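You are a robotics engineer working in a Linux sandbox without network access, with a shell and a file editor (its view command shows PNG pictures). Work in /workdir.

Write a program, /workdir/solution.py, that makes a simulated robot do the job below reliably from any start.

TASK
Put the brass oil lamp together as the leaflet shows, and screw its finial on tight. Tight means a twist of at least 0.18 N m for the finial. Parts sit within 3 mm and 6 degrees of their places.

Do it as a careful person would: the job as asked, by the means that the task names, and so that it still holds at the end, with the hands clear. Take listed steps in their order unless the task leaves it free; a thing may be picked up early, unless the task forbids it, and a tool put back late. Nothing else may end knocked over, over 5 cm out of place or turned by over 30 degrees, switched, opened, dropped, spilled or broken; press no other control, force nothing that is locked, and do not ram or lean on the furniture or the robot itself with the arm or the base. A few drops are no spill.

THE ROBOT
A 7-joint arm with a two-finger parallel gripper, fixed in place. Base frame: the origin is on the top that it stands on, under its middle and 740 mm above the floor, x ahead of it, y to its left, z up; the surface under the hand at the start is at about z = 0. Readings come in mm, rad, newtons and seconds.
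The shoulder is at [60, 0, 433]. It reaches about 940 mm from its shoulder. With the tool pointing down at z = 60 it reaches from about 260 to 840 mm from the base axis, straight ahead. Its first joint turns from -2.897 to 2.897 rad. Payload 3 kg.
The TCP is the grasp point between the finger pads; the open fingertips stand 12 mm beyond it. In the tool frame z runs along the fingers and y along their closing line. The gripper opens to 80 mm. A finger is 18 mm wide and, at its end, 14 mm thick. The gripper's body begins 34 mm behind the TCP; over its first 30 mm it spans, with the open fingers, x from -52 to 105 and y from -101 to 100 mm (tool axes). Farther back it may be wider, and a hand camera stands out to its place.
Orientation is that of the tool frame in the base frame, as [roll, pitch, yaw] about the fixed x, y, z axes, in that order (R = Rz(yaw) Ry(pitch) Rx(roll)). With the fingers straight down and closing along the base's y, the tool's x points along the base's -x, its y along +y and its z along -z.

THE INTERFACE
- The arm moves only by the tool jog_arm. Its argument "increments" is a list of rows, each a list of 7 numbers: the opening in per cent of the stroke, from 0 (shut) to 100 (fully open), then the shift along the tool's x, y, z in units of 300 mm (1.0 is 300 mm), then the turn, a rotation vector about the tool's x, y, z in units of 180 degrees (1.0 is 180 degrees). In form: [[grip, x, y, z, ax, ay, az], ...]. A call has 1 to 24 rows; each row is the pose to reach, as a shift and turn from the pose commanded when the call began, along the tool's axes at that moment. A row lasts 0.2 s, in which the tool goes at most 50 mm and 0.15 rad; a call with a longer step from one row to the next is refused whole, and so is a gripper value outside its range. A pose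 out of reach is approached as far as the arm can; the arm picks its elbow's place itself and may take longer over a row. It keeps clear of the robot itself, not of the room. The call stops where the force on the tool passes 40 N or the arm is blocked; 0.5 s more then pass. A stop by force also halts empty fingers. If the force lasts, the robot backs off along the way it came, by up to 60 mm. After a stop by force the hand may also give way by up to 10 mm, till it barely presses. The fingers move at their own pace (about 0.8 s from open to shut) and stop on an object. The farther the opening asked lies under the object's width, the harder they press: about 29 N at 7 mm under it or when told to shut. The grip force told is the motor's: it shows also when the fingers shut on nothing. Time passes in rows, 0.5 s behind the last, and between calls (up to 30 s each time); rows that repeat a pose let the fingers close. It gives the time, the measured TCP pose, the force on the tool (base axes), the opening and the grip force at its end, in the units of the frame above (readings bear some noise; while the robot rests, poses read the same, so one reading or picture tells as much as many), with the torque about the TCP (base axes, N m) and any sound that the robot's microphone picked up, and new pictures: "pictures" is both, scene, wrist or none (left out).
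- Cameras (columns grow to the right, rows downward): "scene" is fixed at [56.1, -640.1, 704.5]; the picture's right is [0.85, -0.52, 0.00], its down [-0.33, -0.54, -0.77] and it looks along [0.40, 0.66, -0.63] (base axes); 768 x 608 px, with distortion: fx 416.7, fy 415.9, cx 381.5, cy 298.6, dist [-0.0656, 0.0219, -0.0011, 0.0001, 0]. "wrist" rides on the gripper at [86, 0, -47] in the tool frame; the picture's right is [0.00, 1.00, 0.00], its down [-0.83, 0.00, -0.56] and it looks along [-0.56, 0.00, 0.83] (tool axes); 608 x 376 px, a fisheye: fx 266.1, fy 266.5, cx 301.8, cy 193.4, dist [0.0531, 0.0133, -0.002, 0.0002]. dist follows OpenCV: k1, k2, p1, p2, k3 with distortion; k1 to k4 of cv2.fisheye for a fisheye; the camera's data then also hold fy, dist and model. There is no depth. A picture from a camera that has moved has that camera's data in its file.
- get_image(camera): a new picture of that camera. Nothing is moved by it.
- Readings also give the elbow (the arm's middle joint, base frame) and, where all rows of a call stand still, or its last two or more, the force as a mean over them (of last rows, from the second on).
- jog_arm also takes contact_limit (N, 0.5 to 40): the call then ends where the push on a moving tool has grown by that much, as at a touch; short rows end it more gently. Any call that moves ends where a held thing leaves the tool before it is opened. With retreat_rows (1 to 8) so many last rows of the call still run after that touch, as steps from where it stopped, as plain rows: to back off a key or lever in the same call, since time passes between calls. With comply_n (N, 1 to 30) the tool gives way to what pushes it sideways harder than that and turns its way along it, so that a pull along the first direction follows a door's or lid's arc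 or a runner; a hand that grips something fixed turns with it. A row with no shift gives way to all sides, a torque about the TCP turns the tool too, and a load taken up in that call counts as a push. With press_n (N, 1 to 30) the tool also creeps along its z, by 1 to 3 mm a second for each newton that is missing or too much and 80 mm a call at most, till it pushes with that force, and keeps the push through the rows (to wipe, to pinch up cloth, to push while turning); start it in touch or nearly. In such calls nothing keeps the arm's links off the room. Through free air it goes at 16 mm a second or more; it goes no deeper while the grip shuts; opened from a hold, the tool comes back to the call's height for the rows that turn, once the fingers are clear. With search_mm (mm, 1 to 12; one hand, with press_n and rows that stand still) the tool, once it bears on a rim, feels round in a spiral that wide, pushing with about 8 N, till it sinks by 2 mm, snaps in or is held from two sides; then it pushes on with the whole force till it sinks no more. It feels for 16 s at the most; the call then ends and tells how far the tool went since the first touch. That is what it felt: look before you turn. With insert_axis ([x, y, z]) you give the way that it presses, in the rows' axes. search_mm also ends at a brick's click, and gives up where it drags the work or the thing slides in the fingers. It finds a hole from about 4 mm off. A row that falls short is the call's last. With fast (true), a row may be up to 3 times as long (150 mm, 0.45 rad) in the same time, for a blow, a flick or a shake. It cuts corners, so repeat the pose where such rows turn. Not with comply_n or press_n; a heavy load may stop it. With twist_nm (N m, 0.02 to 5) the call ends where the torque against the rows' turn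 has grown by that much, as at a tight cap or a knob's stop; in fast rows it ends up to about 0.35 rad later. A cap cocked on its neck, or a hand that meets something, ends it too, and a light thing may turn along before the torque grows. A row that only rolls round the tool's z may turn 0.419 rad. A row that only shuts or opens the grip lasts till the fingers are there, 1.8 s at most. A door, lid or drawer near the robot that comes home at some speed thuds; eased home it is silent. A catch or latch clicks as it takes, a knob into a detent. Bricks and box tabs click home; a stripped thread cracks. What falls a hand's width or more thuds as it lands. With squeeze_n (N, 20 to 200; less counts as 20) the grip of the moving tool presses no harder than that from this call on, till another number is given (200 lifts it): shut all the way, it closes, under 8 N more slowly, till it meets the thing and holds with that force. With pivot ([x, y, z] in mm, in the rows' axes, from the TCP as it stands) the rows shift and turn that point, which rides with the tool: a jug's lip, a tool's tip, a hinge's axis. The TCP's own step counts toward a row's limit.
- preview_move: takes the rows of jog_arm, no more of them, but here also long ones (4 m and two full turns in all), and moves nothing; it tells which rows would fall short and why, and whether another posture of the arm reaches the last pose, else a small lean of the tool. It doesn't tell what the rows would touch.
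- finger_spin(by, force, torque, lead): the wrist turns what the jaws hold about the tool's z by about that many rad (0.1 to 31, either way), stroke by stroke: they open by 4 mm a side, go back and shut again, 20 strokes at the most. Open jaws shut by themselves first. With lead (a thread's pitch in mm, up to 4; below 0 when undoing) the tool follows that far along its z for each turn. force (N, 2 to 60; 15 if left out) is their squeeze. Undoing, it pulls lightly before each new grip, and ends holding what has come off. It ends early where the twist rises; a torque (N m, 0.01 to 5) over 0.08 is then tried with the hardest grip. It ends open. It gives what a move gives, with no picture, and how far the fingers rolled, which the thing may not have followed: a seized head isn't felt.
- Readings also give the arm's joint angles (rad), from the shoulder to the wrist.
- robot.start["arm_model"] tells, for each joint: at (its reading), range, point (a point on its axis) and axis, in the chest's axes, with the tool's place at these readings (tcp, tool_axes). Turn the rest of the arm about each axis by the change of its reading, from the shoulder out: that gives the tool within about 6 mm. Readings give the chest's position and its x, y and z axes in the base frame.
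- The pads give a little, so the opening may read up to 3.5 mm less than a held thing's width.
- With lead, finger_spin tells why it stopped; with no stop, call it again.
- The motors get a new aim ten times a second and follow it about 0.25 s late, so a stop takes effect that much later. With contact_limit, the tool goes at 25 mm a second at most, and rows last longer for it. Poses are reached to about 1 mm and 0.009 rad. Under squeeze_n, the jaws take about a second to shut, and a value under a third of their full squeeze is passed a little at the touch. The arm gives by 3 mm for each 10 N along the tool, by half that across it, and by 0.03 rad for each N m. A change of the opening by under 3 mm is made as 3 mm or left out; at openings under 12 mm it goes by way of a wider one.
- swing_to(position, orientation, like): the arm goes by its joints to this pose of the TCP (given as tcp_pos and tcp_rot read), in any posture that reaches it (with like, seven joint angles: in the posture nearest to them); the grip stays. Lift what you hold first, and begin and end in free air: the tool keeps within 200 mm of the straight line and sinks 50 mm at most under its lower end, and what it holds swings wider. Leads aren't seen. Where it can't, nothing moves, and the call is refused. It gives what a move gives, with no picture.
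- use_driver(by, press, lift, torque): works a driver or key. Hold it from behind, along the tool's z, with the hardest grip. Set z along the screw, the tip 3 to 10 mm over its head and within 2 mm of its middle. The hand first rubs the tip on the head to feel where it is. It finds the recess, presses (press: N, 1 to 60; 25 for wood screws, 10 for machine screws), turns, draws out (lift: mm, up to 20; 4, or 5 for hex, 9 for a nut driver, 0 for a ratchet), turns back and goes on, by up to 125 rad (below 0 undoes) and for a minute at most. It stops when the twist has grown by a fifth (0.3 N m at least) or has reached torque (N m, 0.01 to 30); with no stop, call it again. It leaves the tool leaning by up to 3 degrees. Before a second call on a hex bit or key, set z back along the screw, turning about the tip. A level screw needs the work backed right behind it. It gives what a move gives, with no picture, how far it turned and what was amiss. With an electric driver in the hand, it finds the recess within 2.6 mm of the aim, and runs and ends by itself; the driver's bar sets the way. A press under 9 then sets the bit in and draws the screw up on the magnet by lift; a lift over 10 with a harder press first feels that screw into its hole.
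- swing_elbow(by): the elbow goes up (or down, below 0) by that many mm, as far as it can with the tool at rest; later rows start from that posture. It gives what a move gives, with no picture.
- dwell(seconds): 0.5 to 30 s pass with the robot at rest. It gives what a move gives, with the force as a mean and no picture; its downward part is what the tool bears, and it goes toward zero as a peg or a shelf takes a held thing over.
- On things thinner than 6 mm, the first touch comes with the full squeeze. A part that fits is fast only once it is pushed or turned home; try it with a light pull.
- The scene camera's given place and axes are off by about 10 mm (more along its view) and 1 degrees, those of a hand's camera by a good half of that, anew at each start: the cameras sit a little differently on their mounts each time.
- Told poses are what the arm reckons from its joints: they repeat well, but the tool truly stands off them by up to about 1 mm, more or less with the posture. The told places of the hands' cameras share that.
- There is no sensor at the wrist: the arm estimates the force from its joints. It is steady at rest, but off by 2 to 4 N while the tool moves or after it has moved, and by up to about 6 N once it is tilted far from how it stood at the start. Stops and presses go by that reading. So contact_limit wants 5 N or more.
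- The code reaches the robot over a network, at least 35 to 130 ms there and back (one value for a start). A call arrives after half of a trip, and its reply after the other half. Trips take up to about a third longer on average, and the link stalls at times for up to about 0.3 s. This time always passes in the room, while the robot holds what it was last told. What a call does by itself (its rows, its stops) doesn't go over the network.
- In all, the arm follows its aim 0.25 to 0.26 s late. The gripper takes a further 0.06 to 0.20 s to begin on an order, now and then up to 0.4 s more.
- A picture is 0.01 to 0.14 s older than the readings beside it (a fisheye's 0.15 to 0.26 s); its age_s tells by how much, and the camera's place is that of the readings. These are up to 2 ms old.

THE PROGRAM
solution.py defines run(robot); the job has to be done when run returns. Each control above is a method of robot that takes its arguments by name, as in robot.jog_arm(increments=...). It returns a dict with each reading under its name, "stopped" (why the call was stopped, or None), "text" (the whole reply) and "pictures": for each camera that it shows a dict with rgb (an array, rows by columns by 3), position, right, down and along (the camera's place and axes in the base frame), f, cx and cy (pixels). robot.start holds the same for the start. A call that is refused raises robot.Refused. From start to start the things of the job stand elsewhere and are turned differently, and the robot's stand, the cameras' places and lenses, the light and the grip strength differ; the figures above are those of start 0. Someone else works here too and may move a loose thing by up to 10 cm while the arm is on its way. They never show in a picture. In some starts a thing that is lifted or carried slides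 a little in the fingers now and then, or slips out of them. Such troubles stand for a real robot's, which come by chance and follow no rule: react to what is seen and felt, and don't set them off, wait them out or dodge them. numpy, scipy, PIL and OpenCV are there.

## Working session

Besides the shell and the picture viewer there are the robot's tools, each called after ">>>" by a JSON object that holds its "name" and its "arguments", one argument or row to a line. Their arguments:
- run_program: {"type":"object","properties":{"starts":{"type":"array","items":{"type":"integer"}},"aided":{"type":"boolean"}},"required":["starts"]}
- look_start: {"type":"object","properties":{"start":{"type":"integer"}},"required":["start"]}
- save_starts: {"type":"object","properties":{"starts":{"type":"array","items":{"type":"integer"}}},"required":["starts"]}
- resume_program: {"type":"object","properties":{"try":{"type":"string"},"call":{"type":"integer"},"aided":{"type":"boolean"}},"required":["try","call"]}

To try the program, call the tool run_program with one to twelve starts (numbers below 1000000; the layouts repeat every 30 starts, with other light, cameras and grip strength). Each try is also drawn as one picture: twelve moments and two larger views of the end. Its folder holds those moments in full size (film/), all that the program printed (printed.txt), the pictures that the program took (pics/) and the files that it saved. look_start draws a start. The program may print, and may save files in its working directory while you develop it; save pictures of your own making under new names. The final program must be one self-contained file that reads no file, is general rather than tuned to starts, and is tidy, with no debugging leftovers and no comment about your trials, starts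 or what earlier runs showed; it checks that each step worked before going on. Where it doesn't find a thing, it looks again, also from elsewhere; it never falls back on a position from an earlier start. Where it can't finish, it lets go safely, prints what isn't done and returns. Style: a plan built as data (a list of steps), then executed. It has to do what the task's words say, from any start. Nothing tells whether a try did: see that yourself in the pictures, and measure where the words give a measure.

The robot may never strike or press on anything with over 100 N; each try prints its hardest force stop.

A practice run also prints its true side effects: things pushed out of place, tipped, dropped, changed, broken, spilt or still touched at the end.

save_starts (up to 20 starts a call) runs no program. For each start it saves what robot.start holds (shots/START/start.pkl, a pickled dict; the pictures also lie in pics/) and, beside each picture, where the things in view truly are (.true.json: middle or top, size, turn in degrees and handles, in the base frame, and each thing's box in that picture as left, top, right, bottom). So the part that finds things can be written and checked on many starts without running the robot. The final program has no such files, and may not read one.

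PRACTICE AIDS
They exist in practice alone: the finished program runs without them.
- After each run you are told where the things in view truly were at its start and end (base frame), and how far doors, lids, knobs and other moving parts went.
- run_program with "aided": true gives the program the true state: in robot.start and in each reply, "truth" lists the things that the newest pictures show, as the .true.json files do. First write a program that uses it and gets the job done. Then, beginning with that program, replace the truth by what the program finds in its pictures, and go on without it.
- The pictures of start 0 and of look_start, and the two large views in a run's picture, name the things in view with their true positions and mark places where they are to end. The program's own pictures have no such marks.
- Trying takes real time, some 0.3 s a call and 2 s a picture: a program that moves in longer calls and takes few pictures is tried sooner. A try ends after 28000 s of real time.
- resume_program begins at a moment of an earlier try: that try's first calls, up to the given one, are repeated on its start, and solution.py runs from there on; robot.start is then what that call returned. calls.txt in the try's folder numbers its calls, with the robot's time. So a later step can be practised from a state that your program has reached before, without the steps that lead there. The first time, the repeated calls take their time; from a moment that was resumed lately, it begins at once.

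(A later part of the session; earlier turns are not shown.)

```bash
cd /workdir && cat src/e_arm.py
```

```text
# ---------------------------------------------------------------- moving the arm

TIGHT = 0.25  # N m; the finial needs 0.18, and the arm's reading of it is coarse
STROKE = 0.5  # rad


class Failure(Exception):
    """A step that did not work, with the reason."""


class OutOfReach(Failure):
    """A move for which no pose is in reach and clear."""


class GiveUp(Exception):
    """A state from which the job cannot go on."""


class Arm:
    """The robot, moved by poses in the base frame."""

    def __init__(self, robot):
        self.robot, self.reply = robot, robot.start
        self.opening = 80.0
        self.calls_left = 1500

    @property
    def pose(self):
        return Pose(np.array(self.reply["tcp_pos"], float),
                    Rotation.from_euler("xyz", self.reply["tcp_rot"]).as_matrix())

    @property
    def joints(self):
        return np.array(self.reply["joint angles"], float)

    @property
    def gap(self):
        return self.reply["finger_gap"]

    def call(self, control, **arguments):
        self.calls_left -= 1
        if self.calls_left == 0:
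            raise GiveUp("it takes too many moves")
        try:
            self.reply = getattr(self.robot, control)(**arguments)
        except self.robot.Refused as refusal:
            raise OutOfReach(f"{control} was refused: {refusal}") from refusal
        return self.reply

    def rows(self, poses):
        here = self.pose
        return [[float(v) for v in (self.opening / 0.8, *(here.R.T @ (to.p - here.p) / 300),
                                    *(rotvec(here.R.T @ to.R) / np.pi))] for to in poses]

    def follow(self, poses, **options):
        """Runs through the poses; tells whether it got to the last."""
        for first in range(0, len(poses), 23):
            batch = poses[first:first + 23]
            self.call("jog_arm", increments=self.rows(batch + batch[-1:]), pictures="none", **options)
            if self.reply["stopped"] or not self.pose.is_like(batch[-1], 4.0, 0.04):
                return False
        return True

    def line(self, goal, step=35.0, **options):
        return self.follow(self.pose.between(goal, step, step / 300), **options)

    def reaches(self, poses):
        """Asks the robot whether it can run through these poses from where it is."""
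        try:
            return "would fall short" not in self.robot.preview_move(increments=self.rows(poses))["text"]
        except self.robot.Refused:
            return False

    def set_opening(self, opening, **options):
        self.opening = float(np.clip(opening, 0, 80))
        self.follow([self.pose], **options)

    def swing(self, q, halvings=2):
        """Goes by the joints to a posture, in shorter stages if the robot asks for it; tells whether it got there."""
        goal = tool_pose(q)
        try:
            self.call("swing_to", position=goal.p.tolist(), like=[float(v) for v in q],
                      orientation=Rotation.from_matrix(goal.R).as_euler("xyz").tolist())
        except OutOfReach:
            if halvings == 0:
                raise
            return self.swing((self.joints + q) / 2, halvings - 1) and self.swing(q, halvings - 1)
        return not self.reply["stopped"] and self.pose.is_like(goal, 8.0, 0.06)

    def feel_for_hole(self):
        """Presses lightly downward and feels round in a spiral, till what is held sinks."""
        self.call("jog_arm", increments=self.rows([self.pose] * 3), pictures="none",
                  press_n=5, search_mm=4, insert_axis=(-self.pose.R[2]).tolist())

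    def turn_in(self, angle, opening):
        """Spins what is between the fingers down its thread and lets it go; tells whether the twist got tight."""
        stopped = self.call("finger_spin", by=angle, lead=1.0, force=15, torque=TIGHT)["stopped"]
        self.set_opening(opening)
        if stopped and "twist" not in stopped and "too hard" not in stopped:
            raise Failure(f"the spinning was cut short: {stopped}")
        return bool(stopped)

    def wrench(self, place, opening, **options):
        """One short stroke with a grip that slips before the thread could strip; tells whether it was stopped."""
        upright = Pose(place, hand_down(np.arctan2(self.pose.R[1, 0], self.pose.R[0, 0])))
        self.line(upright.rolled(np.clip(self.joints[6] - STROKE, -2.6, 0.6) - self.joints[6]))
        self.set_opening(0, squeeze_n=34)
        stopped, gap = not self.line(self.pose.rolled(STROKE), **options), self.gap
        self.set_opening(opening)
        if gap < opening / 2:
            raise Failure("the fingers lost their hold in a tightening stroke")
        return stopped

    def picture(self):
        self.call("jog_arm", increments=self.rows([self.pose]), pictures="wrist")
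        return self.reply["pictures"]["wrist"]


# ---------------------------------------------------------------- planning the moves

TABLE = Block(UP[None], np.zeros(1), 1.0)


def hand_spheres(opening, held=None):
    return np.vstack([HAND, finger_points(opening)] + ([] if held is None else [held.spheres()]))


def clearance(q, hand, obstacles):
    """The room left round the hand and the arm in one posture."""
    pose = tool_pose(q)
    return room_left(np.vstack([placed(hand, pose.R, pose.p), arm_spheres(q)]), obstacles)


class Station(NamedTuple):
    """Poses to be run through in straight lines, and the posture for the first."""
    poses: list
    q: np.ndarray
    cost: float


def is_clear(poses, hand, obstacles, least=0.0):
    """Whether the hand has room on straight lines through the poses."""
    path = poses[:1] + [p for a, b in zip(poses, poses[1:]) for p in a.between(b, 30, 0.3)]
    return all(room_left(placed(hand, p.R, p.p), obstacles) >= least for p in path[::-1])


def runs_through(poses, obstacles):
    """The ways, as lists of postures, in which the arm can run through the poses."""
    for last in postures(poses[-1]):
        run = [last]
        for pose in poses[-2::-1]:
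            run.insert(0, None if run[0] is None else solve_joints(pose, run[0]))
        if run[0] is not None and all(room_left(arm_spheres(q), obstacles) >= 0 for q in run):
            yield run


def stations(options, hand, obstacles, near):
    """The best few of the (poses, cost) options that are in reach and clear, each with another last pose."""
    found = []
    for poses, cost in sorted(options, key=lambda option: option[1]):
        if len(found) >= 10 and found[9].cost <= cost:
            break
        if any(station.poses[-1] is poses[-1] for station in found) or not is_clear(poses, hand, obstacles):
            continue
        for run in islice(runs_through(poses, obstacles), 1):
            effort = max(map(strain, run)) + 0.03 * run[-1][4] ** 2 + 0.005 * (run[0][6] - near[6]) ** 2
            insort(found, Station(poses, run[0], cost + effort), key=lambda station: station.cost)
    return found


def raised(q, height):
    """A posture like q with the tool at this height at least, and at an easy reach."""
    pose = tool_pose(q)
    if pose.p[2] >= height:
        return q
    wrist = (pose.p - TOOL_LENGTH * pose.R[:, 2] - SHOULDER) * [1, 1, 0]
    reach = np.linalg.norm(wrist)
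    outward = np.clip(np.clip(reach, 400, 620) - reach, pose.p[2] - height, height - pose.p[2])
    return solve_joints(pose.at_height(height).shifted(unit(wrist) * outward), q)


def joint_line(a, b, spacing=0.08):
    """Closely spaced postures from one to another."""
    return np.linspace(a, b, int(np.ceil(np.max(np.abs(b - a) * [2, 2, 2, 2, 1, 1, 0.6]) / spacing)) + 1)


def stages(a, b):
    """Postures that lead on to b, so many that the tool keeps near a straight line from each to the next."""
    places = np.array([tool_pose(q).p for q in joint_line(a, b, 0.3)])
    if len(places) < 2:
        return []
    bend = np.linalg.norm(places - np.linspace(places[0], places[-1], len(places)), axis=1).max()
    if bend < 140 and places[:, 2].min() > places[[0, -1], 2].min() - 30:
        return [b]
    return stages(a, (a + b) / 2) + stages((a + b) / 2, b)


def detour(start, goal, is_free):
    """Postures from one to another with free lines between them, found by growing a tree from either end."""
    def furthest(a, b):
        return [a, *takewhile(is_free, joint_line(a, b)[1:])][-1]

    chance = np.random.default_rng(0)
    trees = [[[start]], [[goal]]]
    for _ in range(250):
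        aim = np.clip(chance.normal(start + chance.random() * (goal - start), 0.5), JOINT_LOW + 0.1, JOINT_HIGH - 0.1)
        for tree in trees:
            branch = min(tree, key=lambda branch: np.linalg.norm(branch[-1] - aim))
            aim = furthest(branch[-1], aim)
            tree.append(branch + [aim])
        if np.allclose(trees[0][-1][-1], aim):
            path = trees[0][-1] + trees[1][-1][-2::-1]
            path, short = path if path[0] is start else path[::-1], [start]
            while len(path) > 1:
                path = path[next((k for k in range(len(path) - 1, 1, -1)
                                  if np.allclose(furthest(path[0], path[k]), path[k])), 1):]
                short.append(path[0])
            return short
        trees.reverse()
    raise OutOfReach("no clear way leads there")


def route(start, goal, hand, obstacles):
    """Postures that lead from one to another: straight, over the top, or else by a detour that does not stray far."""
    least = min(0.0, clearance(start, hand, obstacles), clearance(goal, hand, obstacles)) - 1
    right, left = sorted(bearing_of(tool_pose(q).p) for q in (start, goal))

    def is_free(q):
        pose = tool_pose(q)
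        return (pose.R[2, 2] < -0.2 and pose.p[2] < 560 and right - 0.35 < bearing_of(pose.p) < left + 0.35
                and clearance(q, hand, obstacles) > least)

    for heights in [(0, 0), (130, 130), (0, 280), (280, 0), (280, 280), (350, 350), (440, 440)]:
        path = [start, raised(start, heights[0]), raised(goal, heights[1]), goal]
        if all(q is not None for q in path) and all(is_free(q) for leg in pairwise(path) for q in joint_line(*leg)):
            break
    else:
        path = detour(start, goal, is_free)
    return [q for leg in pairwise(path) for q in stages(*leg)]
```

```bash
cd /workdir && cat src/g_job.py
```

```text
# ---------------------------------------------------------------- grips

AZIMUTHS = np.radians(np.arange(0, 360, 10))
TILTS = (-0.52, -0.4, -0.25, -0.12, 0.0, 0.2, 0.4, 0.6, 0.75, 0.9)
TILT_RANGE = (-0.55, 0.93)
SEARCH_SPOTS = [(0, 330), (0.6, 330), (1.2, 330), (0.8, 560), (0.3, 620), (-0.3, 620), (-0.8, 560),
                (-1.2, 330), (-0.6, 330)]


def tip_depth(tilt):
    """How far the fingers' lowest corner lies under the TCP."""
    return 12 * np.cos(tilt) + 9 * abs(np.sin(tilt))


def upright_grip(body, azimuth, tilt):
    back = max(0.0, 12 * np.sin(tilt) - 9 * np.cos(tilt))
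    return Pose(body.base + (body.part.toe + tip_depth(tilt)) * UP - back * heading(azimuth), hand_down(azimuth, tilt))


def threading_grips(body):
    """(pose, cost) of the grips that lean the hand out of the rod's way, or that let it spin the finial."""
    tilts = {0.0: 0.0} if body.part is FINIAL else {0.72: 0.0, 0.85: 0.07}
    return [(upright_grip(body, azimuth, tilt), cost) for azimuth in AZIMUTHS for tilt, cost in tilts.items()]


def lying_grip(place, azimuth, tilt):
    return Pose(place, hand_down(azimuth, tilt)).at_height(max(place[2], tip_depth(tilt) + 2))


def moving_grips(body):
    """(pose, cost) of the grips to move a body by; those by which it can be stood up cost the least."""
    if body.is_upright:
        return [(upright_grip(body, azimuth, tilt), 0.0) for azimuth in AZIMUTHS for tilt in (-0.45, 0.0, 0.45)]
    lean, toward = np.arccos(np.clip(body.axis[2], -1, 1)), np.arctan2(body.axis[1], body.axis[0])
    belly = body.base + body.part.belly * body.axis
    grips = []
    for azimuth in toward + AZIMUTHS[::1 if lean < 3 else 3]:
        turn = np.copysign(lean, np.cos(azimuth - toward))
        askew = abs(np.sin(azimuth - toward) * np.sin(lean))
        for tilt in TILTS if askew < 0.55 else ():
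            left = abs(tilt + turn - np.clip(tilt + turn, *TILT_RANGE))
            along = np.clip(tip_depth(0.9) + 2.5 - body.part.belly, 0, 7) if left < 0.8 else 2.0
            place = belly + along * np.sin(lean) * heading(toward)
            grips.append((lying_grip(place, azimuth, tilt), min(left, 0.7 + 0.05 * left) + 1.5 * askew))
    return grips


def endwise_grips(body):
    """(pose, cost) of the grips that take a lying body by its two ends."""
    toward = np.arctan2(body.axis[1], body.axis[0])
    return [(lying_grip(body.middle, toward + turn, tilt), abs(np.cos(turn)))
            for turn in np.radians([-100, -90, -80, 80, 90, 100]) for tilt in TILTS if abs(body.axis[2]) < 0.6]


def approaches(body, grips, obstacles):
    """(poses, cost) of the ways to each grip, with two stops to look from, by which the body can be taken away."""
    points = body.spheres()
    least = min(0.0, room_left(points, obstacles))
    options = []
    for grip, cost in grips:
        for way, extra in ((-grip.R[:, 2], 0.0), (UP, 0.01), (unit(3 * UP - grip.R[:, 2]), 0.05)):
            swept = np.vstack([points + np.r_[length * way, 0] for length in range(10, 121, 10)])
            if room_left(swept, obstacles) >= least:
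                options += [([grip.shifted(length * way), grip.shifted(40 * way), grip], cost + extra + more)
                            for length, more in ((120, 0.0), (50, 0.15))]
    return options


def upright_tilt(held):
    """The hand's tilt at which the held part stands upright."""
    return np.arctan2(held.axis[0], -held.axis[2])


def setting_tilt(held):
    """The hand's tilt at which to set a part down: as upright as can be, but a finial that would topple on its side."""
    upright = upright_tilt(held)
    tilt = np.clip(upright, *TILT_RANGE)
    if held.part is FINIAL and hand_down(0.0, tilt)[2] @ held.axis < np.cos(0.45):
        return np.clip(upright - np.copysign(1.61, upright), *TILT_RANGE)
    return tilt


def upright_at(held, R, base):
    """The tool's pose, turned about as R, in which the held part stands upright at base."""
    R = spin(np.cross(R @ held.axis, UP)) @ R
    return Pose(base - R @ held.base, R)


def rod_room(held):
    """How far the rod can pass through the held part before it comes close to the hand or the camera."""
    lengths = np.arange(0, 150.0)
    x, _, z = (held.base + lengths[:, None] * held.axis).T
    return lengths[np.argmax(((z < -31) & (x < 24)) | (z < 0.38 * x - 88) | (x > 70))]


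# ---------------------------------------------------------------- the job

class Job:
    """The arm, what it knows of the table, and what it holds (in the tool's frame)."""

    def __init__(self, robot):
        self.arm = Arm(robot)
        self.world = World(robot.start["pictures"]["wrist"], self.arm.pose)
        self.bearing = work_bearing(View(robot.start["pictures"]["scene"]), self.arm.pose.p)
        self.held, self.held_width = None, 0.0
        self.way_out, self.visited = None, []
        self.last_seen = {}
        self.felt_tight = False

    # -------- getting about

    def hand(self):
        return hand_spheres(self.arm.gap, self.held)

    def look(self):
        view = self.world.view(self.arm.picture(), self.arm.pose, self.arm.gap)
        self.check_hold()
        self.world.take_in(view, self.held)
        self.last_seen |= {part: thing.body.base for part, thing in self.world.named.items()}
        return view

    def check_hold(self):
        if self.held is not None and self.arm.gap < self.held_width - 6:
            part = self.held.part
            self.release()
            raise Failure(f"the {part.name} slipped out of the fingers")

    def move(self, goal, step=20.0, **options):
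        arrived = self.arm.line(goal, step, **options)
        self.check_hold()
        return arrived

    def leave(self):
        """Goes back the way by which the hand came in among things."""
        if self.way_out is not None:
            self.move(Pose(self.way_out.p, self.arm.pose.R), 20 if self.held is None else 12)
            if np.linalg.norm(self.arm.pose.p - self.way_out.p) > 12:
                raise Failure("the hand does not get clear")
            self.way_out = None

    def travel(self, goal):
        for q in route(self.arm.joints, goal, self.hand(), self.world.obstacles()):
            arrived = self.arm.swing(q)
            self.check_hold()
            if not arrived:
                raise Failure("the arm does not get where it should")

    def visit(self, options, without=None):
        """Goes to the first pose of the best (poses, cost) option that is in reach and clear; gives its poses.

        Options like those that were already tried in this step come later.
        """
        self.leave()
        options = [(poses, cost + 0.3 * sum(map(poses[-1].is_like, self.visited))) for poses, cost in options]
        for station in stations(options, self.hand(), self.world.obstacles(without), self.arm.joints)[:10:3]:
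            self.visited.append(station.poses[-1])
            with suppress(OutOfReach):
                self.travel(station.q)
                if len(station.poses) == 1 or self.arm.reaches(station.poses[1:]):
                    return station.poses
        raise OutOfReach("no pose for it is in reach and clear")

    def camera_over(self, spot, R, height):
        return Pose(spot - R @ self.world.mount.p, R).at_height(height)

    def look_down_on(self, spot, height, turn=0.0):
        """Looks from straight over a spot; turn is how far the camera should stand from the arm's side."""
        azimuth = bearing_of(spot) + np.pi + turn
        self.visit([([self.camera_over(spot, hand_down(azimuth + more, tilt), height)], 0.3 * more ** 2 - 0.1 * tilt)
                    for more in np.arange(-0.9, 1.0, 0.3) for tilt in (-0.2, 0.1, 0.3, 0.5)])
        return self.look()

    # -------- finding things

    def survey(self):
        """Looks over the table from high up, further round each time till the foot and the leaflet are seen."""
        arm, world = self.arm, self.world
        arm.line(arm.pose.at_height(400))
        sweep = np.array([-0.7, 0, 0.7]) * (1 if bearing_of(arm.pose.p) < self.bearing else -1)
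        for turns in (sweep, [1.4, 0.35, -0.35, -1.4]):
            for bearing in self.bearing + np.array(turns):
                pose = Pose(SHOULDER + 400 * heading(bearing), hand_down(bearing + np.pi, 0.25)).at_height(400)
                with suppress(OutOfReach):
                    self.visit([([pose], 0.0)])
                    world.views.append(self.look())
            if FOOT in world.named:
                world.calibrate()
                if world.find_leaflet(self.bearing):
                    return

    def is_surveyed(self):
        return FOOT in self.world.named and bool(self.world.walls)

    def calibrate(self):
        """Looks down on the rod from three sides, to learn how the camera sits on the hand."""
        world, views = self.world, []
        for turn in (-1.5, 0.0, 1.5):
            with suppress(OutOfReach):
                views.append(self.look_down_on(self.find(FOOT).base, 245, turn))
                world.views.append(views[-1])
        self.find(FOOT)
        world.calibrate()
        tip = self.find(FOOT).base + ROD.height * UP
        tips = [(view, pixel) for view in views if (pixel := view.round_spot(tip, UP, TIP, 6)) is not None]
        if len(tips) >= 2 and world.calibrate(tips) < 0.6:
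            world.lamp = self.find(FOOT).base
            world.remove(FOOT)
            self.search(lambda: len(world.named) == len(world.rests))

    def is_calibrated(self):
        return self.world.lamp is not None

    def search(self, found, first=()):
        """Looks down on one spot of the table after the other, till found() is true."""
        spots = [SHOULDER + reach * heading(self.bearing + turn) for turn, reach in SEARCH_SPOTS]
        for spot in [*first, *spots]:
            if found():
                return
            with suppress(OutOfReach):
                self.look_down_on(spot, 260)

    def find(self, part):
        """Where a part is on the table; it is looked for if that is not known."""
        world = self.world
        if part not in world.named:
            world.expect_anyhow(part)
            self.search(lambda: part in world.named, [self.last_seen[part]] if part in self.last_seen else [])
        if part not in world.named:
            raise Failure(f"the {part.name} is nowhere to be seen")
        return world.named[part].body

    # -------- picking up and putting down

    def take(self, part, grips, width):
        """Picks a part up by one of grips(body), unless it is no longer where and as it had been seen."""
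        arm, world = self.arm, self.world
        body = self.find(part)
        arm.set_opening(width + part.play)
        poses = self.visit(approaches(body, grips(body), world.obstacles(part)), part)
        self.way_out = poses[0]
        for stop in range(2):
            view = self.look()
            seen = world.named[part].body if part in world.named else None
            if seen is None or np.linalg.norm(seen.middle - body.middle) > 10 or seen.axis @ body.axis < 0.95:
                return self.leave()
            if close := world.refine(view, seen):
                poses, body = [pose.shifted(close.middle - body.middle) for pose in poses], close
            if not is_clear(poses[stop:], self.hand(), world.obstacles(part), -2.0):
                return self.leave()
            if not (self.move(poses[1]) if stop == 0 else self.move(poses[2], 5, contact_limit=8)):
                raise Failure(f"the fingers met something on their way to the {part.name}")

        arm.set_opening(0, squeeze_n=60)
        gripped = world.refine(world.view(arm.picture(), arm.pose, arm.gap), body) or body
        if abs(arm.gap - width + 0.6) > 2.5 or np.linalg.norm(gripped.middle - body.middle) > 4:
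            arm.set_opening(width + part.play)
            raise Failure(f"the fingers did not close on the {part.name} as they should")
        self.held, self.held_width = gripped.seen_from(arm.pose), width
        world.remove(part)
        self.leave()

    def release(self):
        part = self.held.part
        self.last_seen[part] = self.held.carried_by(self.arm.pose).base
        self.held = None
        self.world.expect_anyhow(part)
        self.arm.set_opening(self.held_width + part.play)

    def feel_out(self, view):
        """Measures anew how the held part sits in the fingers."""
        body, unhidden = self.held.carried_by(view.tool), view.unhidden(self.world.bodies())
        found = fit_close(view, unhidden, body, ASKEW)
        if found is None or found.axis @ body.axis > np.cos(0.09):
            found = fit_close(view, unhidden, body, IN_HAND) or body
        self.held = found.seen_from(view.tool)

    def is_handy(self, station):
        """Whether the held part, if set down at this station, is easy to pick up again."""
        part, body = self.held.part, self.held.carried_by(station.poses[1])
        if body.axis[2] > np.cos(part.tipping):
            body = Body(part, body.middle * [1, 1, 0])
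            grips = threading_grips(body)[::9]
        else:
            grips = sorted(moving_grips(body), key=lambda grip: grip[1])[:2]
        obstacles = self.world.obstacles()
        found = stations(approaches(body, grips, obstacles), hand_spheres(part.width + part.play), obstacles, station.q)
        return bool(found) and found[0].cost < 0.45

    def put_down(self):
        """Sets the held part on a free spot from which it is easy to pick up again."""
        arm, world, hand = self.arm, self.world, self.hand()
        tilt = setting_tilt(self.held)
        height = 1.5 - (hand[:, :3] @ hand_down(0.0, tilt)[2] - hand[:, 3]).min()
        spots = [SHOULDER * [1, 1, 0] + reach * heading(self.bearing + turn)
                 for reach in (340, 400, 460, 520) for turn in np.arange(-1.2, 1.21, 0.15)]
        spots = sorted(filter(world.is_free, spots), key=lambda spot: np.linalg.norm(spot - arm.pose.p))[:8]
        turns = [hand_down(azimuth, tilt) for azimuth in AZIMUTHS[::3]]
        downs = [Pose(spot - R @ self.held.middle, R).at_height(height) for spot in spots for R in turns]
        found = stations([([down.shifted(50 * UP), down, down.shifted(-60 * down.R[:, 2])],
                           np.linalg.norm(down.p - arm.pose.p) / 3000) for down in downs],
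                         hand, world.obstacles(), arm.joints)
        best = list(islice(filter(self.is_handy, found), 4)) or found[:4]
        _, down, self.way_out = self.visit([(station.poses, 0.0) for station in best])
        self.move(down.shifted(16 * UP), 10)
        if self.move(down.shifted(4 * UP), 2, contact_limit=9):
            self.move(down.shifted(-2.5 * UP), 0.8, contact_limit=5)
        self.release()
        self.leave()
        self.look()

    def fetch(self, part):
        """Gets a part into the hand, upright; it is first stood up or moved if it cannot be gripped so."""
        if self.held is not None:
            self.put_down()
        for _ in range(8):
            if not self.find(part).is_upright:
                self.stand_up(part)
                continue
            try:
                self.take(part, threading_grips, part.width)
            except OutOfReach:
                self.stand_up(part)
            if self.held is not None:
                return
        raise Failure(f"the {part.name} could not be picked up")

    def stand_up(self, part):
        try:
            self.take(part, moving_grips, part.width)
        except OutOfReach:
            self.take(part, endwise_grips, part.height)
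        if self.held is not None:
            self.put_down()

    # -------- at the lamp

    def over_rod(self, R, height):
        return upright_at(self.held, R, self.world.lamp + height * UP)

    def held_height(self):
        return self.held.carried_by(self.arm.pose).base[2]

    def lowest_on_rod(self):
        seat = seat_of(self.held.part)
        return seat if self.held.part is FINIAL else max(seat + 0.5, ROD.height - rod_room(self.held))

    def sight(self):
        """Holds the camera straight over the rod, to measure its tip and the held part; gives the hand's axes."""
        world = self.world
        for _ in range(4):
            tilt, points = upright_tilt(self.held), self.held.points()
            past = next(t for t in tilt - np.arange(0, 3, 0.05)
                        if ((points - world.mount.p) @ hand_down(0.0, t)[0]).max() < -9)
            height = ROD.height + 22 - (points @ hand_down(0.0, past)[2]).min()
            levels = (ROD.height + 22, self.lowest_on_rod())
            poses = self.visit([([self.camera_over(world.lamp, hand_down(azimuth, past), height),
                                  *(self.over_rod(hand_down(azimuth, tilt), level) for level in levels)], 0.0)
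                                for azimuth in AZIMUTHS], FOOT)
            lamp, view = world.lamp, self.look()
            self.feel_out(view)
            tip = view.round_spot(lamp + ROD.height * UP, UP, TIP, 7)
            if tip is not None and np.array_equal(lamp, world.lamp):
                world.lamp = view.on_level(tip, ROD.height) * [1, 1, 0]
                if abs(upright_tilt(self.held) - tilt) < 0.08:
                    return poses[1].R
        raise Failure("the tip of the rod is not seen")

    def enter(self):
        """Brings the held part's bore over the rod's tip."""
        part = self.held.part
        for _ in range(3):
            R = self.sight()
            if abs(self.held.axis[1]) > 0.15 or (part is FINIAL and abs(upright_tilt(self.held)) > 0.15):
                raise Failure(f"the {part.name} sits askew in the fingers")
            self.way_out = self.over_rod(R, ROD.height + 22)
            self.move(self.way_out, 10)
            self.move(self.over_rod(R, ROD.height + 4), 5)
            if part is not FINIAL:
                self.move(self.over_rod(R, ROD.height - 7), 1.0, contact_limit=6)
            if self.held_height() > ROD.height - 5:
                self.arm.feel_for_hole()
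                self.check_hold()
            aside = self.held.carried_by(self.arm.pose).base - self.world.lamp
            if aside[2] < ROD.height - 3 and np.hypot(*aside[:2]) < 5:
                self.way_out = self.way_out.shifted(aside * [1, 1, 0])
                return
            self.leave()
        raise Failure(f"the {part.name} does not go onto the rod")

    def thread(self, part):
        """Slides a part down the rod as far as the hand can go with it, and lets it go."""
        self.fetch(part)
        self.enter()
        for _ in range(2):
            if self.move(self.arm.pose.shifted((self.lowest_on_rod() - self.held_height()) * UP), 5, contact_limit=8):
                break
        if self.held_height() > ROD.height - 15:
            raise Failure(f"the {part.name} does not slide down the rod")
        self.release()

    def start_thread(self, part):
        self.fetch(part)
        self.enter()
        self.held = None
        self.world.expect_anyhow(part)
        self.arm.turn_in(6.0, part.width + part.play)

    def screw_tight(self, part):
        """Spins the finial down till the wrist feels that it is tight, and adds a few strokes with a hard grip."""
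        arm, opening = self.arm, part.width + part.play
        if self.felt_tight:
            return
        arm.set_opening(opening)
        grips = threading_grips(Body(part, self.world.lamp + seat_of(part) * UP))
        self.way_out, grip = self.visit([([grip.shifted(50 * UP), grip], cost) for grip, cost in grips], FOOT)
        self.move(grip.shifted(25 * UP), 10)
        if not self.move(grip.shifted(4 * UP), 4, contact_limit=8):
            raise Failure(f"the fingers met something on their way to the {part.name}")
        arm.turn_in(22.0, opening)
        arm.line(Pose(grip.p + UP, arm.pose.R), 3)
        self.felt_tight = arm.turn_in(22.0, opening) or arm.wrench(grip.p, opening, twist_nm=TIGHT)
        for _ in range(3 * self.felt_tight):
            arm.wrench(grip.p, opening)

    def sits_at(self, part, lowest, highest):
        """Looks from the side, and from other sides if need be, whether a part sits this far over its seat."""
        world = self.world
        if self.held is not None or part in world.named:
            return False
        middle = world.lamp + (seat_of(part) + part.height / 2) * UP
        options = []
        for azimuth in AZIMUTHS[::2]:
            R, camera = hand_down(azimuth, -0.35), middle + 190 * heading(azimuth) + 75 * UP
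            behind = np.c_[middle + np.linspace(0.2, 2.5, 12)[:, None] * (middle - camera), np.zeros(12)]
            options.append(([Pose(camera - R @ world.mount.p, R)], 0.1 * (room_left(behind, world.walls[:1]) < 0)))
        self.arm.set_opening(80)
        for _ in range(3):
            self.visit(options)
            error = world.height_error(self.look(), part)
            if part in world.named:
                return False
            if error is not None and lowest <= error <= highest:
                world.remove(part)
                return True
        return False

    def is_seated(self, part):
        seated = self.sits_at(part, -5, 6)
        self.world.stacked += [part] * seated
        return seated

    def is_on_thread(self, part):
        on_thread = self.sits_at(part, -5, 11)
        self.world.stacked += [part] * on_thread
        return on_thread

    def is_tight(self, part):
        return self.felt_tight and self.sits_at(part, -5, 5)

    def lower_and_release(self):
        self.way_out = self.way_out or self.arm.pose
        self.move(self.arm.pose.at_height(0), 5, contact_limit=8)
        self.release()

    def let_go(self):
        """Leaves the hand empty and clear, as far as that can be done."""
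        self.arm.calls_left = 80
        for set_down in (self.put_down, self.lower_and_release):
            with suppress(Failure, GiveUp):
                if self.held is not None:
                    set_down()
        with suppress(Failure, GiveUp):
            self.leave()


def work_bearing(scene, fallback):
    """The way from the shoulder to the brass that the fixed camera shows on the table."""
    places = [scene.on_level(blob.edge.mean(axis=0), 10) for blob in scene.blobs if blob.on_table.mean() > 0.6]
    return bearing_of(np.mean([p for p in places if np.linalg.norm(p - SHOULDER) < 1000] or [fallback], axis=0))


# ---------------------------------------------------------------- the plan

class Step(NamedTuple):
    text: str
    action: Callable
    check: Callable
    arguments: tuple = ()


PLAN = [
    Step("find the lamp's foot and the leaflet", Job.survey, Job.is_surveyed),
    Step("measure the camera and find the parts", Job.calibrate, Job.is_calibrated),
    *(Step(f"put the {part.name} on the rod", Job.thread, Job.is_seated, (part,)) for part in STACK),
    Step("start the finial on its thread", Job.start_thread, Job.is_on_thread, (FINIAL,)),
    Step("screw the finial tight", Job.screw_tight, Job.is_tight, (FINIAL,)),
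]
ATTEMPTS = 6


def carry_out(job, step):
    job.visited.clear()
    for _ in range(ATTEMPTS):
        try:
            step.action(job, *step.arguments)
        except Failure as failure:
            print(f"{step.text}: {failure}")
        with suppress(Failure):
            job.leave()
            if step.check(job, *step.arguments):
                return
    raise GiveUp(f"it did not work in {ATTEMPTS} attempts")


def run(robot):
    job = Job(robot)
    for number, step in enumerate(PLAN):
        try:
            carry_out(job, step)
        except GiveUp as reason:
            job.let_go()
            print(f"Stopped, as {reason}. Not done: " + "; ".join(rest.text for rest in PLAN[number:]))
            return
    print("The lamp is put together and its finial is tight.")
```

```bash
cd /workdir && cat src/c_parts.py src/f_world.py
```

```text
# ---------------------------------------------------------------- the lamp's parts

class Part:
    """A turned part. outline: (height, radius) corners from its bottom to its top.

    width is what the fingers close on, play how much wider they open round it,
    and toe how far over its bottom their tips may reach.
    """

    def __init__(self, name, outline, width=0.0, toe=1.5):
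        self.name, self.width, self.toe = name, width, toe
        self.outline = np.array(outline, float)
        self.height, self.radius = self.outline.max(axis=0)
        self.play = 12 if width < 2 * self.radius else 16
        self.belly = self.outline[self.outline[:, 1] == self.radius, 0].mean()
        heights = np.linspace(0, self.height, 100)
        self.balance = np.average(heights, weights=np.interp(heights, *self.outline.T) ** 2)
        self.tipping = np.arctan2(self.outline[0, 1], self.balance)

    @cached_property
    def rests(self):
        """The ways in which it can rest on the table, upright first."""
        centre = np.array([self.balance, 0])
        corners = np.vstack([self.outline, self.outline * [1, -1]])
        corners = corners[ConvexHull(corners).vertices]
        rests = []
        for a, b in zip(corners, np.roll(corners, -1, axis=0)):
            along = unit(b - a)
            down = np.array([along[1], -along[0]])
            if down[1] >= 0 and a @ along < centre @ along < b @ along and np.linalg.norm(b - a) > 2:
                rests.append(Rest(self, np.arccos(-down[0]), (a - [self.height / 2, 0]) @ down))
        even = np.allclose(self.outline, self.outline[::-1] * [-1, 1] + [self.height, 0])
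        return sorted((rest for rest in rests if rest.lean < 1.6 or not even), key=lambda rest: rest.lean)


class Rest(NamedTuple):
    """A way of resting: the lean of the part's axis from upright, and the height of its middle."""
    part: Part
    lean: float
    height: float

    @property
    def doubt(self):
        """What speaks against this rest unseen: a flat part seldom turns over, and looks much the same if it has."""
        return 0.3 * (self.lean > 3 and self.part.radius > 1.5 * self.part.height)

    def at(self, x, y, azimuth=0.0):
        axis = np.sin(self.lean) * heading(azimuth) + np.cos(self.lean) * UP
        return Body(self.part, np.array([x, y, self.height]) - axis * self.part.height / 2, axis)


FOOT = Part("foot", [(0, 60), (5, 60), (11.3, 51.2), (32, 20)])
BELL = Part("bell", [(0, 20), (6, 20), (13, 12.3), (18, 10.5)], 40)
VASE = Part("vase", [(0, 12), (8, 18), (11.5, 18), (23, 11), (30, 10)], 36)
DISC = Part("disc", [(0, 23), (6.5, 23), (10.5, 14), (12, 5)], 46)
SPOOL = Part("spool", [(0, 12), (2.5, 12), (5, 8), (19, 8), (21.5, 12), (24, 12)], 24)
LARGE_DISH = Part("large dish", [(0, 23), (11.3, 52), (15, 52), (15, 11), (26, 11)], 22, toe=10.5)
BALL = Part("ball", [(0, 9.8), (8.5, 15), (11.5, 15), (20, 9.8)], 30)
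SMALL_DISH = Part("small dish", [(0, 15), (7.4, 36), (10.5, 36), (10.5, 11), (22, 11)], 22, toe=12)
CONE = Part("cone", [(0, 11), (6, 15), (12, 15)], 30)
FINIAL = Part("finial", [(0, 10), (3, 10), (7, 13.5), (16.5, 13.5), (37, 2.7), (44, 1.3)], 27, toe=6)
STACK = [BELL, VASE, DISC, SPOOL, LARGE_DISH, BALL, SMALL_DISH, CONE]
ROD = Part("rod", [(0, 2.5), (207, 2.5)])
BORE = 3.5
TIP = 2.35


def seat_of(part):
    """The height of a part's bottom on the finished lamp."""
    order = [FOOT] + STACK + [FINIAL]
    return sum(lower.height for lower in order[:order.index(part)])


class Body(NamedTuple):
    """A part at a place: the middle of its bottom face, and its axis."""
    part: Part
    base: np.ndarray
    axis: np.ndarray = UP

    @property
    def middle(self):
        return self.base + self.axis * self.part.height / 2

    @property
    def top(self):
        return self.base + self.axis * self.part.height

    @property
    def is_upright(self):
        return self.axis[2] > 0.99

    def shifted(self, shift):
        return Body(self.part, self.base + shift, self.axis)

    def seen_from(self, pose):
        return Body(self.part, pose.R.T @ (self.base - pose.p), pose.R.T @ self.axis)

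    def carried_by(self, pose):
        return Body(self.part, pose.R @ self.base + pose.p, pose.R @ self.axis)

    def rings(self, count):
        """Points round each corner of the outline."""
        u, v = square_to(self.axis)
        angles = np.linspace(0, 2 * np.pi, count, endpoint=False)[:, None]
        heights, radii = self.part.outline.T[..., None, None]
        return self.base + heights * self.axis + radii * (np.cos(angles) * u + np.sin(angles) * v)

    def slices(self):
        """Convex pieces, as points, that make up the body; they are short, for a lens that bends lines."""
        rings = self.rings(24)
        for a, b in zip(rings, rings[1:]):
            steps = np.linspace(a, b, int(np.linalg.norm(a[0] - b[0]) / 40) + 2)
            yield from map(np.vstack, zip(steps, steps[1:]))

    def points(self):
        return self.rings(16).reshape(-1, 3)

    def spheres(self):
        return np.pad(self.points(), ((0, 0), (0, 1)))

    def posts(self, margin):
        """Upright cylinders that hold the body: its wide part and what stands over that."""
        points = self.points()
        spread = np.hypot(*(points - self.middle)[:, :2].T)
        shoulder = points[spread > 0.7 * spread.max(), 2].max()
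        over = spread[points[:, 2] >= shoulder + 1]
        posts = [Post(self.middle[:2], spread.max(), shoulder, margin, points[:, 2].min())]
        return posts + [Post(self.middle[:2], over.max() + 3, points[:, 2].max(), margin, shoulder)] if len(over) else posts


def leaflet_block(x, y, facing):
    """The slanted leaflet, whose lower edge has its middle at x, y."""
    back = -heading(facing)
    side, slope = np.cross(UP, back), unit(134 * UP - 265 * back)
    normals = np.array([slope, side, -side, UP, back, -back])
    return Block(normals, normals @ [x, y, 0] + [0, 210, 210, 265, 193, 0], 14.0)


def wall_blocks(x, y, facing):
    """The wall through x, y, and the window frame that stands out of it."""
    normals = np.array([heading(facing), -UP])
    return [Block(normals[:1], normals[:1] @ [x, y, 0], 14.0), Block(normals, normals @ [x, y, 310] + [50, 0], 12.0)]


# ---------------------------------------------------------------- knowing the table

class Sighting:
    """The outline of one thing in one view."""

    def __init__(self, view, edge):
        self.view, self.edge, self.fits = view, thinned(edge, 60), {}

    def fit(self, rest):
        if rest not in self.fits:
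            self.fits[rest] = fit_rest(self.view, self.edge, rest)
        return self.fits[rest]


class Thing:
    """Something of brass on the table, known by its sightings."""

    def __init__(self):
        self.sightings, self.body, self.rest = [], None, None

    def cost(self, rest):
        return sum(sighting.fit(rest).cost for sighting in self.sightings[-7:])

    def take_as(self, rest):
        self.rest = rest
        self.body = self.sightings[-1].fit(rest).body


class World:
    """What the wrist camera has shown: its own mount, the loose parts, the lamp and the leaflet."""

    def __init__(self, picture, tool):
        camera = View(picture).camera
        self.mount = self.told_mount = Pose(tool.R.T @ (camera.p - tool.p), tool.R.T @ camera.R)
        self.views, self.things, self.named, self.walls = [], [], {}, []
        self.rests = {part: part.rests[:1] for part in [FOOT] + STACK} | {FINIAL: FINIAL.rests}
        self.lamp, self.stacked = None, []

    def view(self, picture, tool, opening):
        view = View(picture, tool, opening)
        view.mount_at(self.mount)
        return view

    def lamp_bodies(self):
        if self.lamp is None:
            return []
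        return [Body(ROD, self.lamp)] + [Body(p, self.lamp + seat_of(p) * UP) for p in [FOOT] + self.stacked]

    def bodies(self, without=None):
        """All that is known to stand on the table, but for one part (FOOT: the whole lamp)."""
        loose = [thing.body for thing in self.things if thing is not self.named.get(without)]
        return loose + ([] if without is FOOT else self.lamp_bodies())

    def obstacles(self, without=None):
        loose = [thing.body for thing in self.things if thing is not self.named.get(without)]
        posts = [post for body in loose for post in body.posts(3.0)]
        if without is not FOOT and self.lamp is not None:
            posts += [Post(self.lamp[:2], 45, 22, 3.0), Post(self.lamp[:2], 5, ROD.height, 10.0)]
            posts += [post for body in self.lamp_bodies()[1:] for post in body.posts(6.0)]
        return [TABLE] + STAND + self.walls + posts

    def is_free(self, spot):
        """Whether there is bare table round a spot, with room for the hand over it."""
        if room_left(np.array([[*spot[:2], 30, 50], [*spot[:2], 100, 110]]), self.obstacles()[1:]) < 0:
            return False
        ring = np.vstack([circle(spot, UP, radius, 12) for radius in (30, 70)])
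        return np.any([view.lookup(view.green, view.project(ring)) for view in self.views], axis=0).all()

    def take_in(self, view, held=None):
        """Notes the things that a view shows whole, and forgets those in whose place it shows the table."""
        in_hand = [] if held is None else [held.carried_by(view.tool)]
        if self.lamp is not None:
            self.follow_lamp(view, view.unhidden(self.bodies(FOOT) + in_hand))
        unhidden = view.unhidden(self.lamp_bodies() + in_hand)
        self.things = [thing for thing in self.things if bare_share(view, thing.body, unhidden) < 0.6]
        rests = [rest for rests in self.rests.values() for rest in rests]
        for blob in view.blobs:
            if blob.on_table.mean() > 0.7 and view.lookup(unhidden, blob.edge).mean() > 0.85:
                self.note(Sighting(view, blob.edge[blob.on_table]), rests)
        self.name_things()

    def note(self, sighting, rests):
        """Adds a sighting to the thing at its place, if one of these rests explains it."""
        view = sighting.view
        place = view.on_level(sighting.edge.mean(axis=0), 10)
        if not rests or view.distance_to(place) > min(700, 2.2 * view.camera.p[2]):
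            return
        rest = min(rests, key=lambda rest: sighting.fit(rest).cost)
        body, cost = sighting.fit(rest)
        if cost < 0:
            thing = next((t for t in self.things if np.linalg.norm(t.body.middle - body.middle) < 22), None)
            if thing is None:
                self.things.append(thing := Thing())
            thing.sightings.append(sighting)
            thing.take_as(rest)

    def refine(self, view, body):
        """A body on the table as a close view shows it; None if the view is too flat or does not bear it out."""
        if unit(view.camera.p - body.middle)[2] < 0.45:
            return None
        return fit_close(view, view.unhidden(self.bodies(body.part)), body, ON_TABLE)

    def expect_anyhow(self, part):
        """From now on the part may be on the table in any of its rests."""
        self.rests[part] = part.rests

    def remove(self, part):
        """The part is no longer on the table."""
        self.things = [thing for thing in self.things if thing is not self.named.get(part)]
        self.named.pop(part, None)
        self.rests.pop(part, None)

    def follow_lamp(self, view, unhidden):
        """Finds the lamp anew if the view shows the table in a part of its place."""
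        if bare_share(view, Body(FOOT, self.lamp), unhidden) < 0.08:
            return
        line = np.arange(-120, 121, 3.0)
        places = self.lamp + np.stack([*np.meshgrid(line, line), np.zeros((len(line),) * 2)], axis=-1).reshape(-1, 1, 3)
        inner, outer = (view.project(places + circle(z * UP, UP, r, 24)) for z, r in ((5, 56), (0, 65)))
        green, brass = view.green & unhidden, view.brass & unhidden
        scores = (view.lookup(brass, inner) * 1.0 - 2 * view.lookup(green, inner) + view.lookup(green, outer)).mean(axis=1)
        best = places[scores > scores.max() - 0.03, 0].mean(axis=0)
        if scores.max() > 0.9 and np.linalg.norm(best - self.lamp) > 5:
            self.lamp = best

    def height_error(self, view, part):
        """How far over its seat a view from the side shows the part on the rod; None if it does not."""
        unhidden = view.unhidden([body for body in self.bodies() if body.part not in (ROD, part)])
        evidence = np.where(view.brass, 1.0, np.where(view.green, -1.0, -0.5)) * unhidden
        seated = Body(part, self.lamp + seat_of(part) * UP)
        errors = np.r_[np.arange(-6, 12, 0.5), np.arange(12, ROD.height - seat_of(part), 2.0)]
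        shapes = (view.silhouette([seated.shifted(error * UP)]) & unhidden for error in errors)
        scores, areas = np.array([(evidence[shape].sum(), shape.sum()) for shape in shapes]).T
        best = np.argmax(scores)
        view.dbg = (errors[best], scores[best], areas[best])
        return errors[best] if scores[best] > max(40, 0.5 * areas[best]) else None

    def name_things(self):
        """Shares out the parts among the things, so that all sightings are best explained."""
        parts = list(self.rests)
        best = [[min(self.rests[part], key=thing.cost) for part in parts] for thing in self.things]
        costs = np.array([[thing.cost(rest) for rest in rests] for thing, rests in zip(self.things, best)])
        self.named = {}
        for row, column in zip(*linear_sum_assignment(np.minimum(costs, 0).reshape(len(best), len(parts)))):
            if costs[row, column] < 0:
                self.things[row].take_as(best[row][column])
                self.named[parts[column]] = self.things[row]

    def calibrate(self, tips=()):
        """Finds the camera's mount with which the views agree best on where things are; gives their spread (pixels).

        tips: (view, pixel) where the rod's tip was seen.
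        """
        things = list(self.named.values())
        marks = [(s.view, k, thing.rest.height, s.view.project(s.fit(thing.rest).body.middle))
                 for k, thing in enumerate(things) for s in thing.sightings if s.fit(thing.rest).cost < 0]
        marks += [(view, things.index(self.named[FOOT]), ROD.height, pixel) for view, pixel in tips] * 2

        def mount(numbers):
            return Pose(self.told_mount.p + numbers[:3], self.told_mount.R @ spin(numbers[3:6] / 500))

        def misfit(numbers):
            places = numbers[6:].reshape(-1, 2)
            for view in self.views:
                view.mount_at(mount(numbers))
            errors = [view.project(np.r_[places[k], height]) - pixel for view, k, height, pixel in marks]
            return np.r_[np.ravel(errors), numbers[:6] / 15]

        guess = np.r_[np.zeros(6), np.ravel([thing.body.middle[:2] for thing in things])]
        for scale in (3.0, 0.4):
            result = least_squares(misfit, guess, loss="soft_l1", f_scale=scale, max_nfev=40)
            guess = result.x
        self.mount = mount(result.x)
        self.things, spread = [], np.median(np.abs(misfit(result.x)))
        for view in self.views:
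            self.take_in(view)
        return spread

    def find_leaflet(self, bearing):
        """Finds the leaflet by its paper against the table; tells whether it is there."""
        inside = [(a, t) for a in np.linspace(-198, 198, 9) for t in (12, 60, 150)]
        inside += [(a, t) for a in (-198, 198) for t in (30, 90, 120)]
        outside = [(a, -12) for a in np.linspace(-198, 198, 17)]
        outside += [(a, t) for a in (-222, 222) for t in range(0, 121, 20)]
        across, along = np.array(inside + outside).T
        signs = np.r_[np.ones(len(inside)), -np.ones(len(outside))]
        behind, height = np.where(along > 0, 0.451, 1.0) * along, 0.892 * along.clip(0)
        maps = [cv2.GaussianBlur((v.paper * 1.0 - v.green) * v.unhidden(), (0, 0), 4) for v in self.views]

        def scores(places):
            x, y, facing = places.T[..., None]
            c, s = np.cos(facing), np.sin(facing)
            points = np.stack([x - behind * c - across * s, y - behind * s + across * c, height + 0 * x], axis=-1)
            return np.mean([v.lookup(m, v.project(points)) for v, m in zip(self.views, maps)], axis=0) @ signs

        places = np.array([(*(SHOULDER + r * heading(b))[:2], b + np.pi + turn) for r in range(340, 800, 25)
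                           for b in bearing + np.arange(-1.3, 1.3, 0.06) for turn in np.arange(-1.2, 1.21, 0.12)])
        steps = np.stack(np.meshgrid(*[np.linspace(-1, 1, 5)] * 3), axis=-1).reshape(-1, 3) * [24, 24, 0.12]
        for scale in (1, 0.5, 0.25, 0.12, 0):
            leaders = places[np.argsort(-scores(places))[:8]]
            places = (leaders[:, None] + scale * steps).reshape(-1, 3)
        if scores(leaders)[0] > 0.2 * len(signs):
            self.walls = [leaflet_block(*leaders[0]), *wall_blocks(*self.table_edge(*leaders[0]))]
        return bool(self.walls)

    def table_edge(self, x, y, facing):
        """A point on the table's edge behind the leaflet, and the way that the wall there faces."""
        masks = [(view, view.green * 1.0, view.unhidden()) for view in self.views]

        def score(line):
            ahead = heading(line[2])
            points = np.r_[line[:2], 0] + np.linspace(-600, 600, 61)[:, None] * np.cross(UP, ahead)
            total = 0.0
            for view, green, unhidden in masks:
                pixels = view.project(points + np.array([4, 12, -4, -12])[:, None, None] * ahead)
                total += [1, 1, -1, -1] @ view.lookup(green, pixels) @ view.lookup(unhidden, pixels).all(axis=0)
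            return total

        lines = [(*([x, y, 0] - distance * heading(facing))[:2], facing + turn)
                 for distance in range(195, 300, 5) for turn in sorted(np.linspace(-0.15, 0.15, 21), key=abs)]
        return max(lines, key=score)
```

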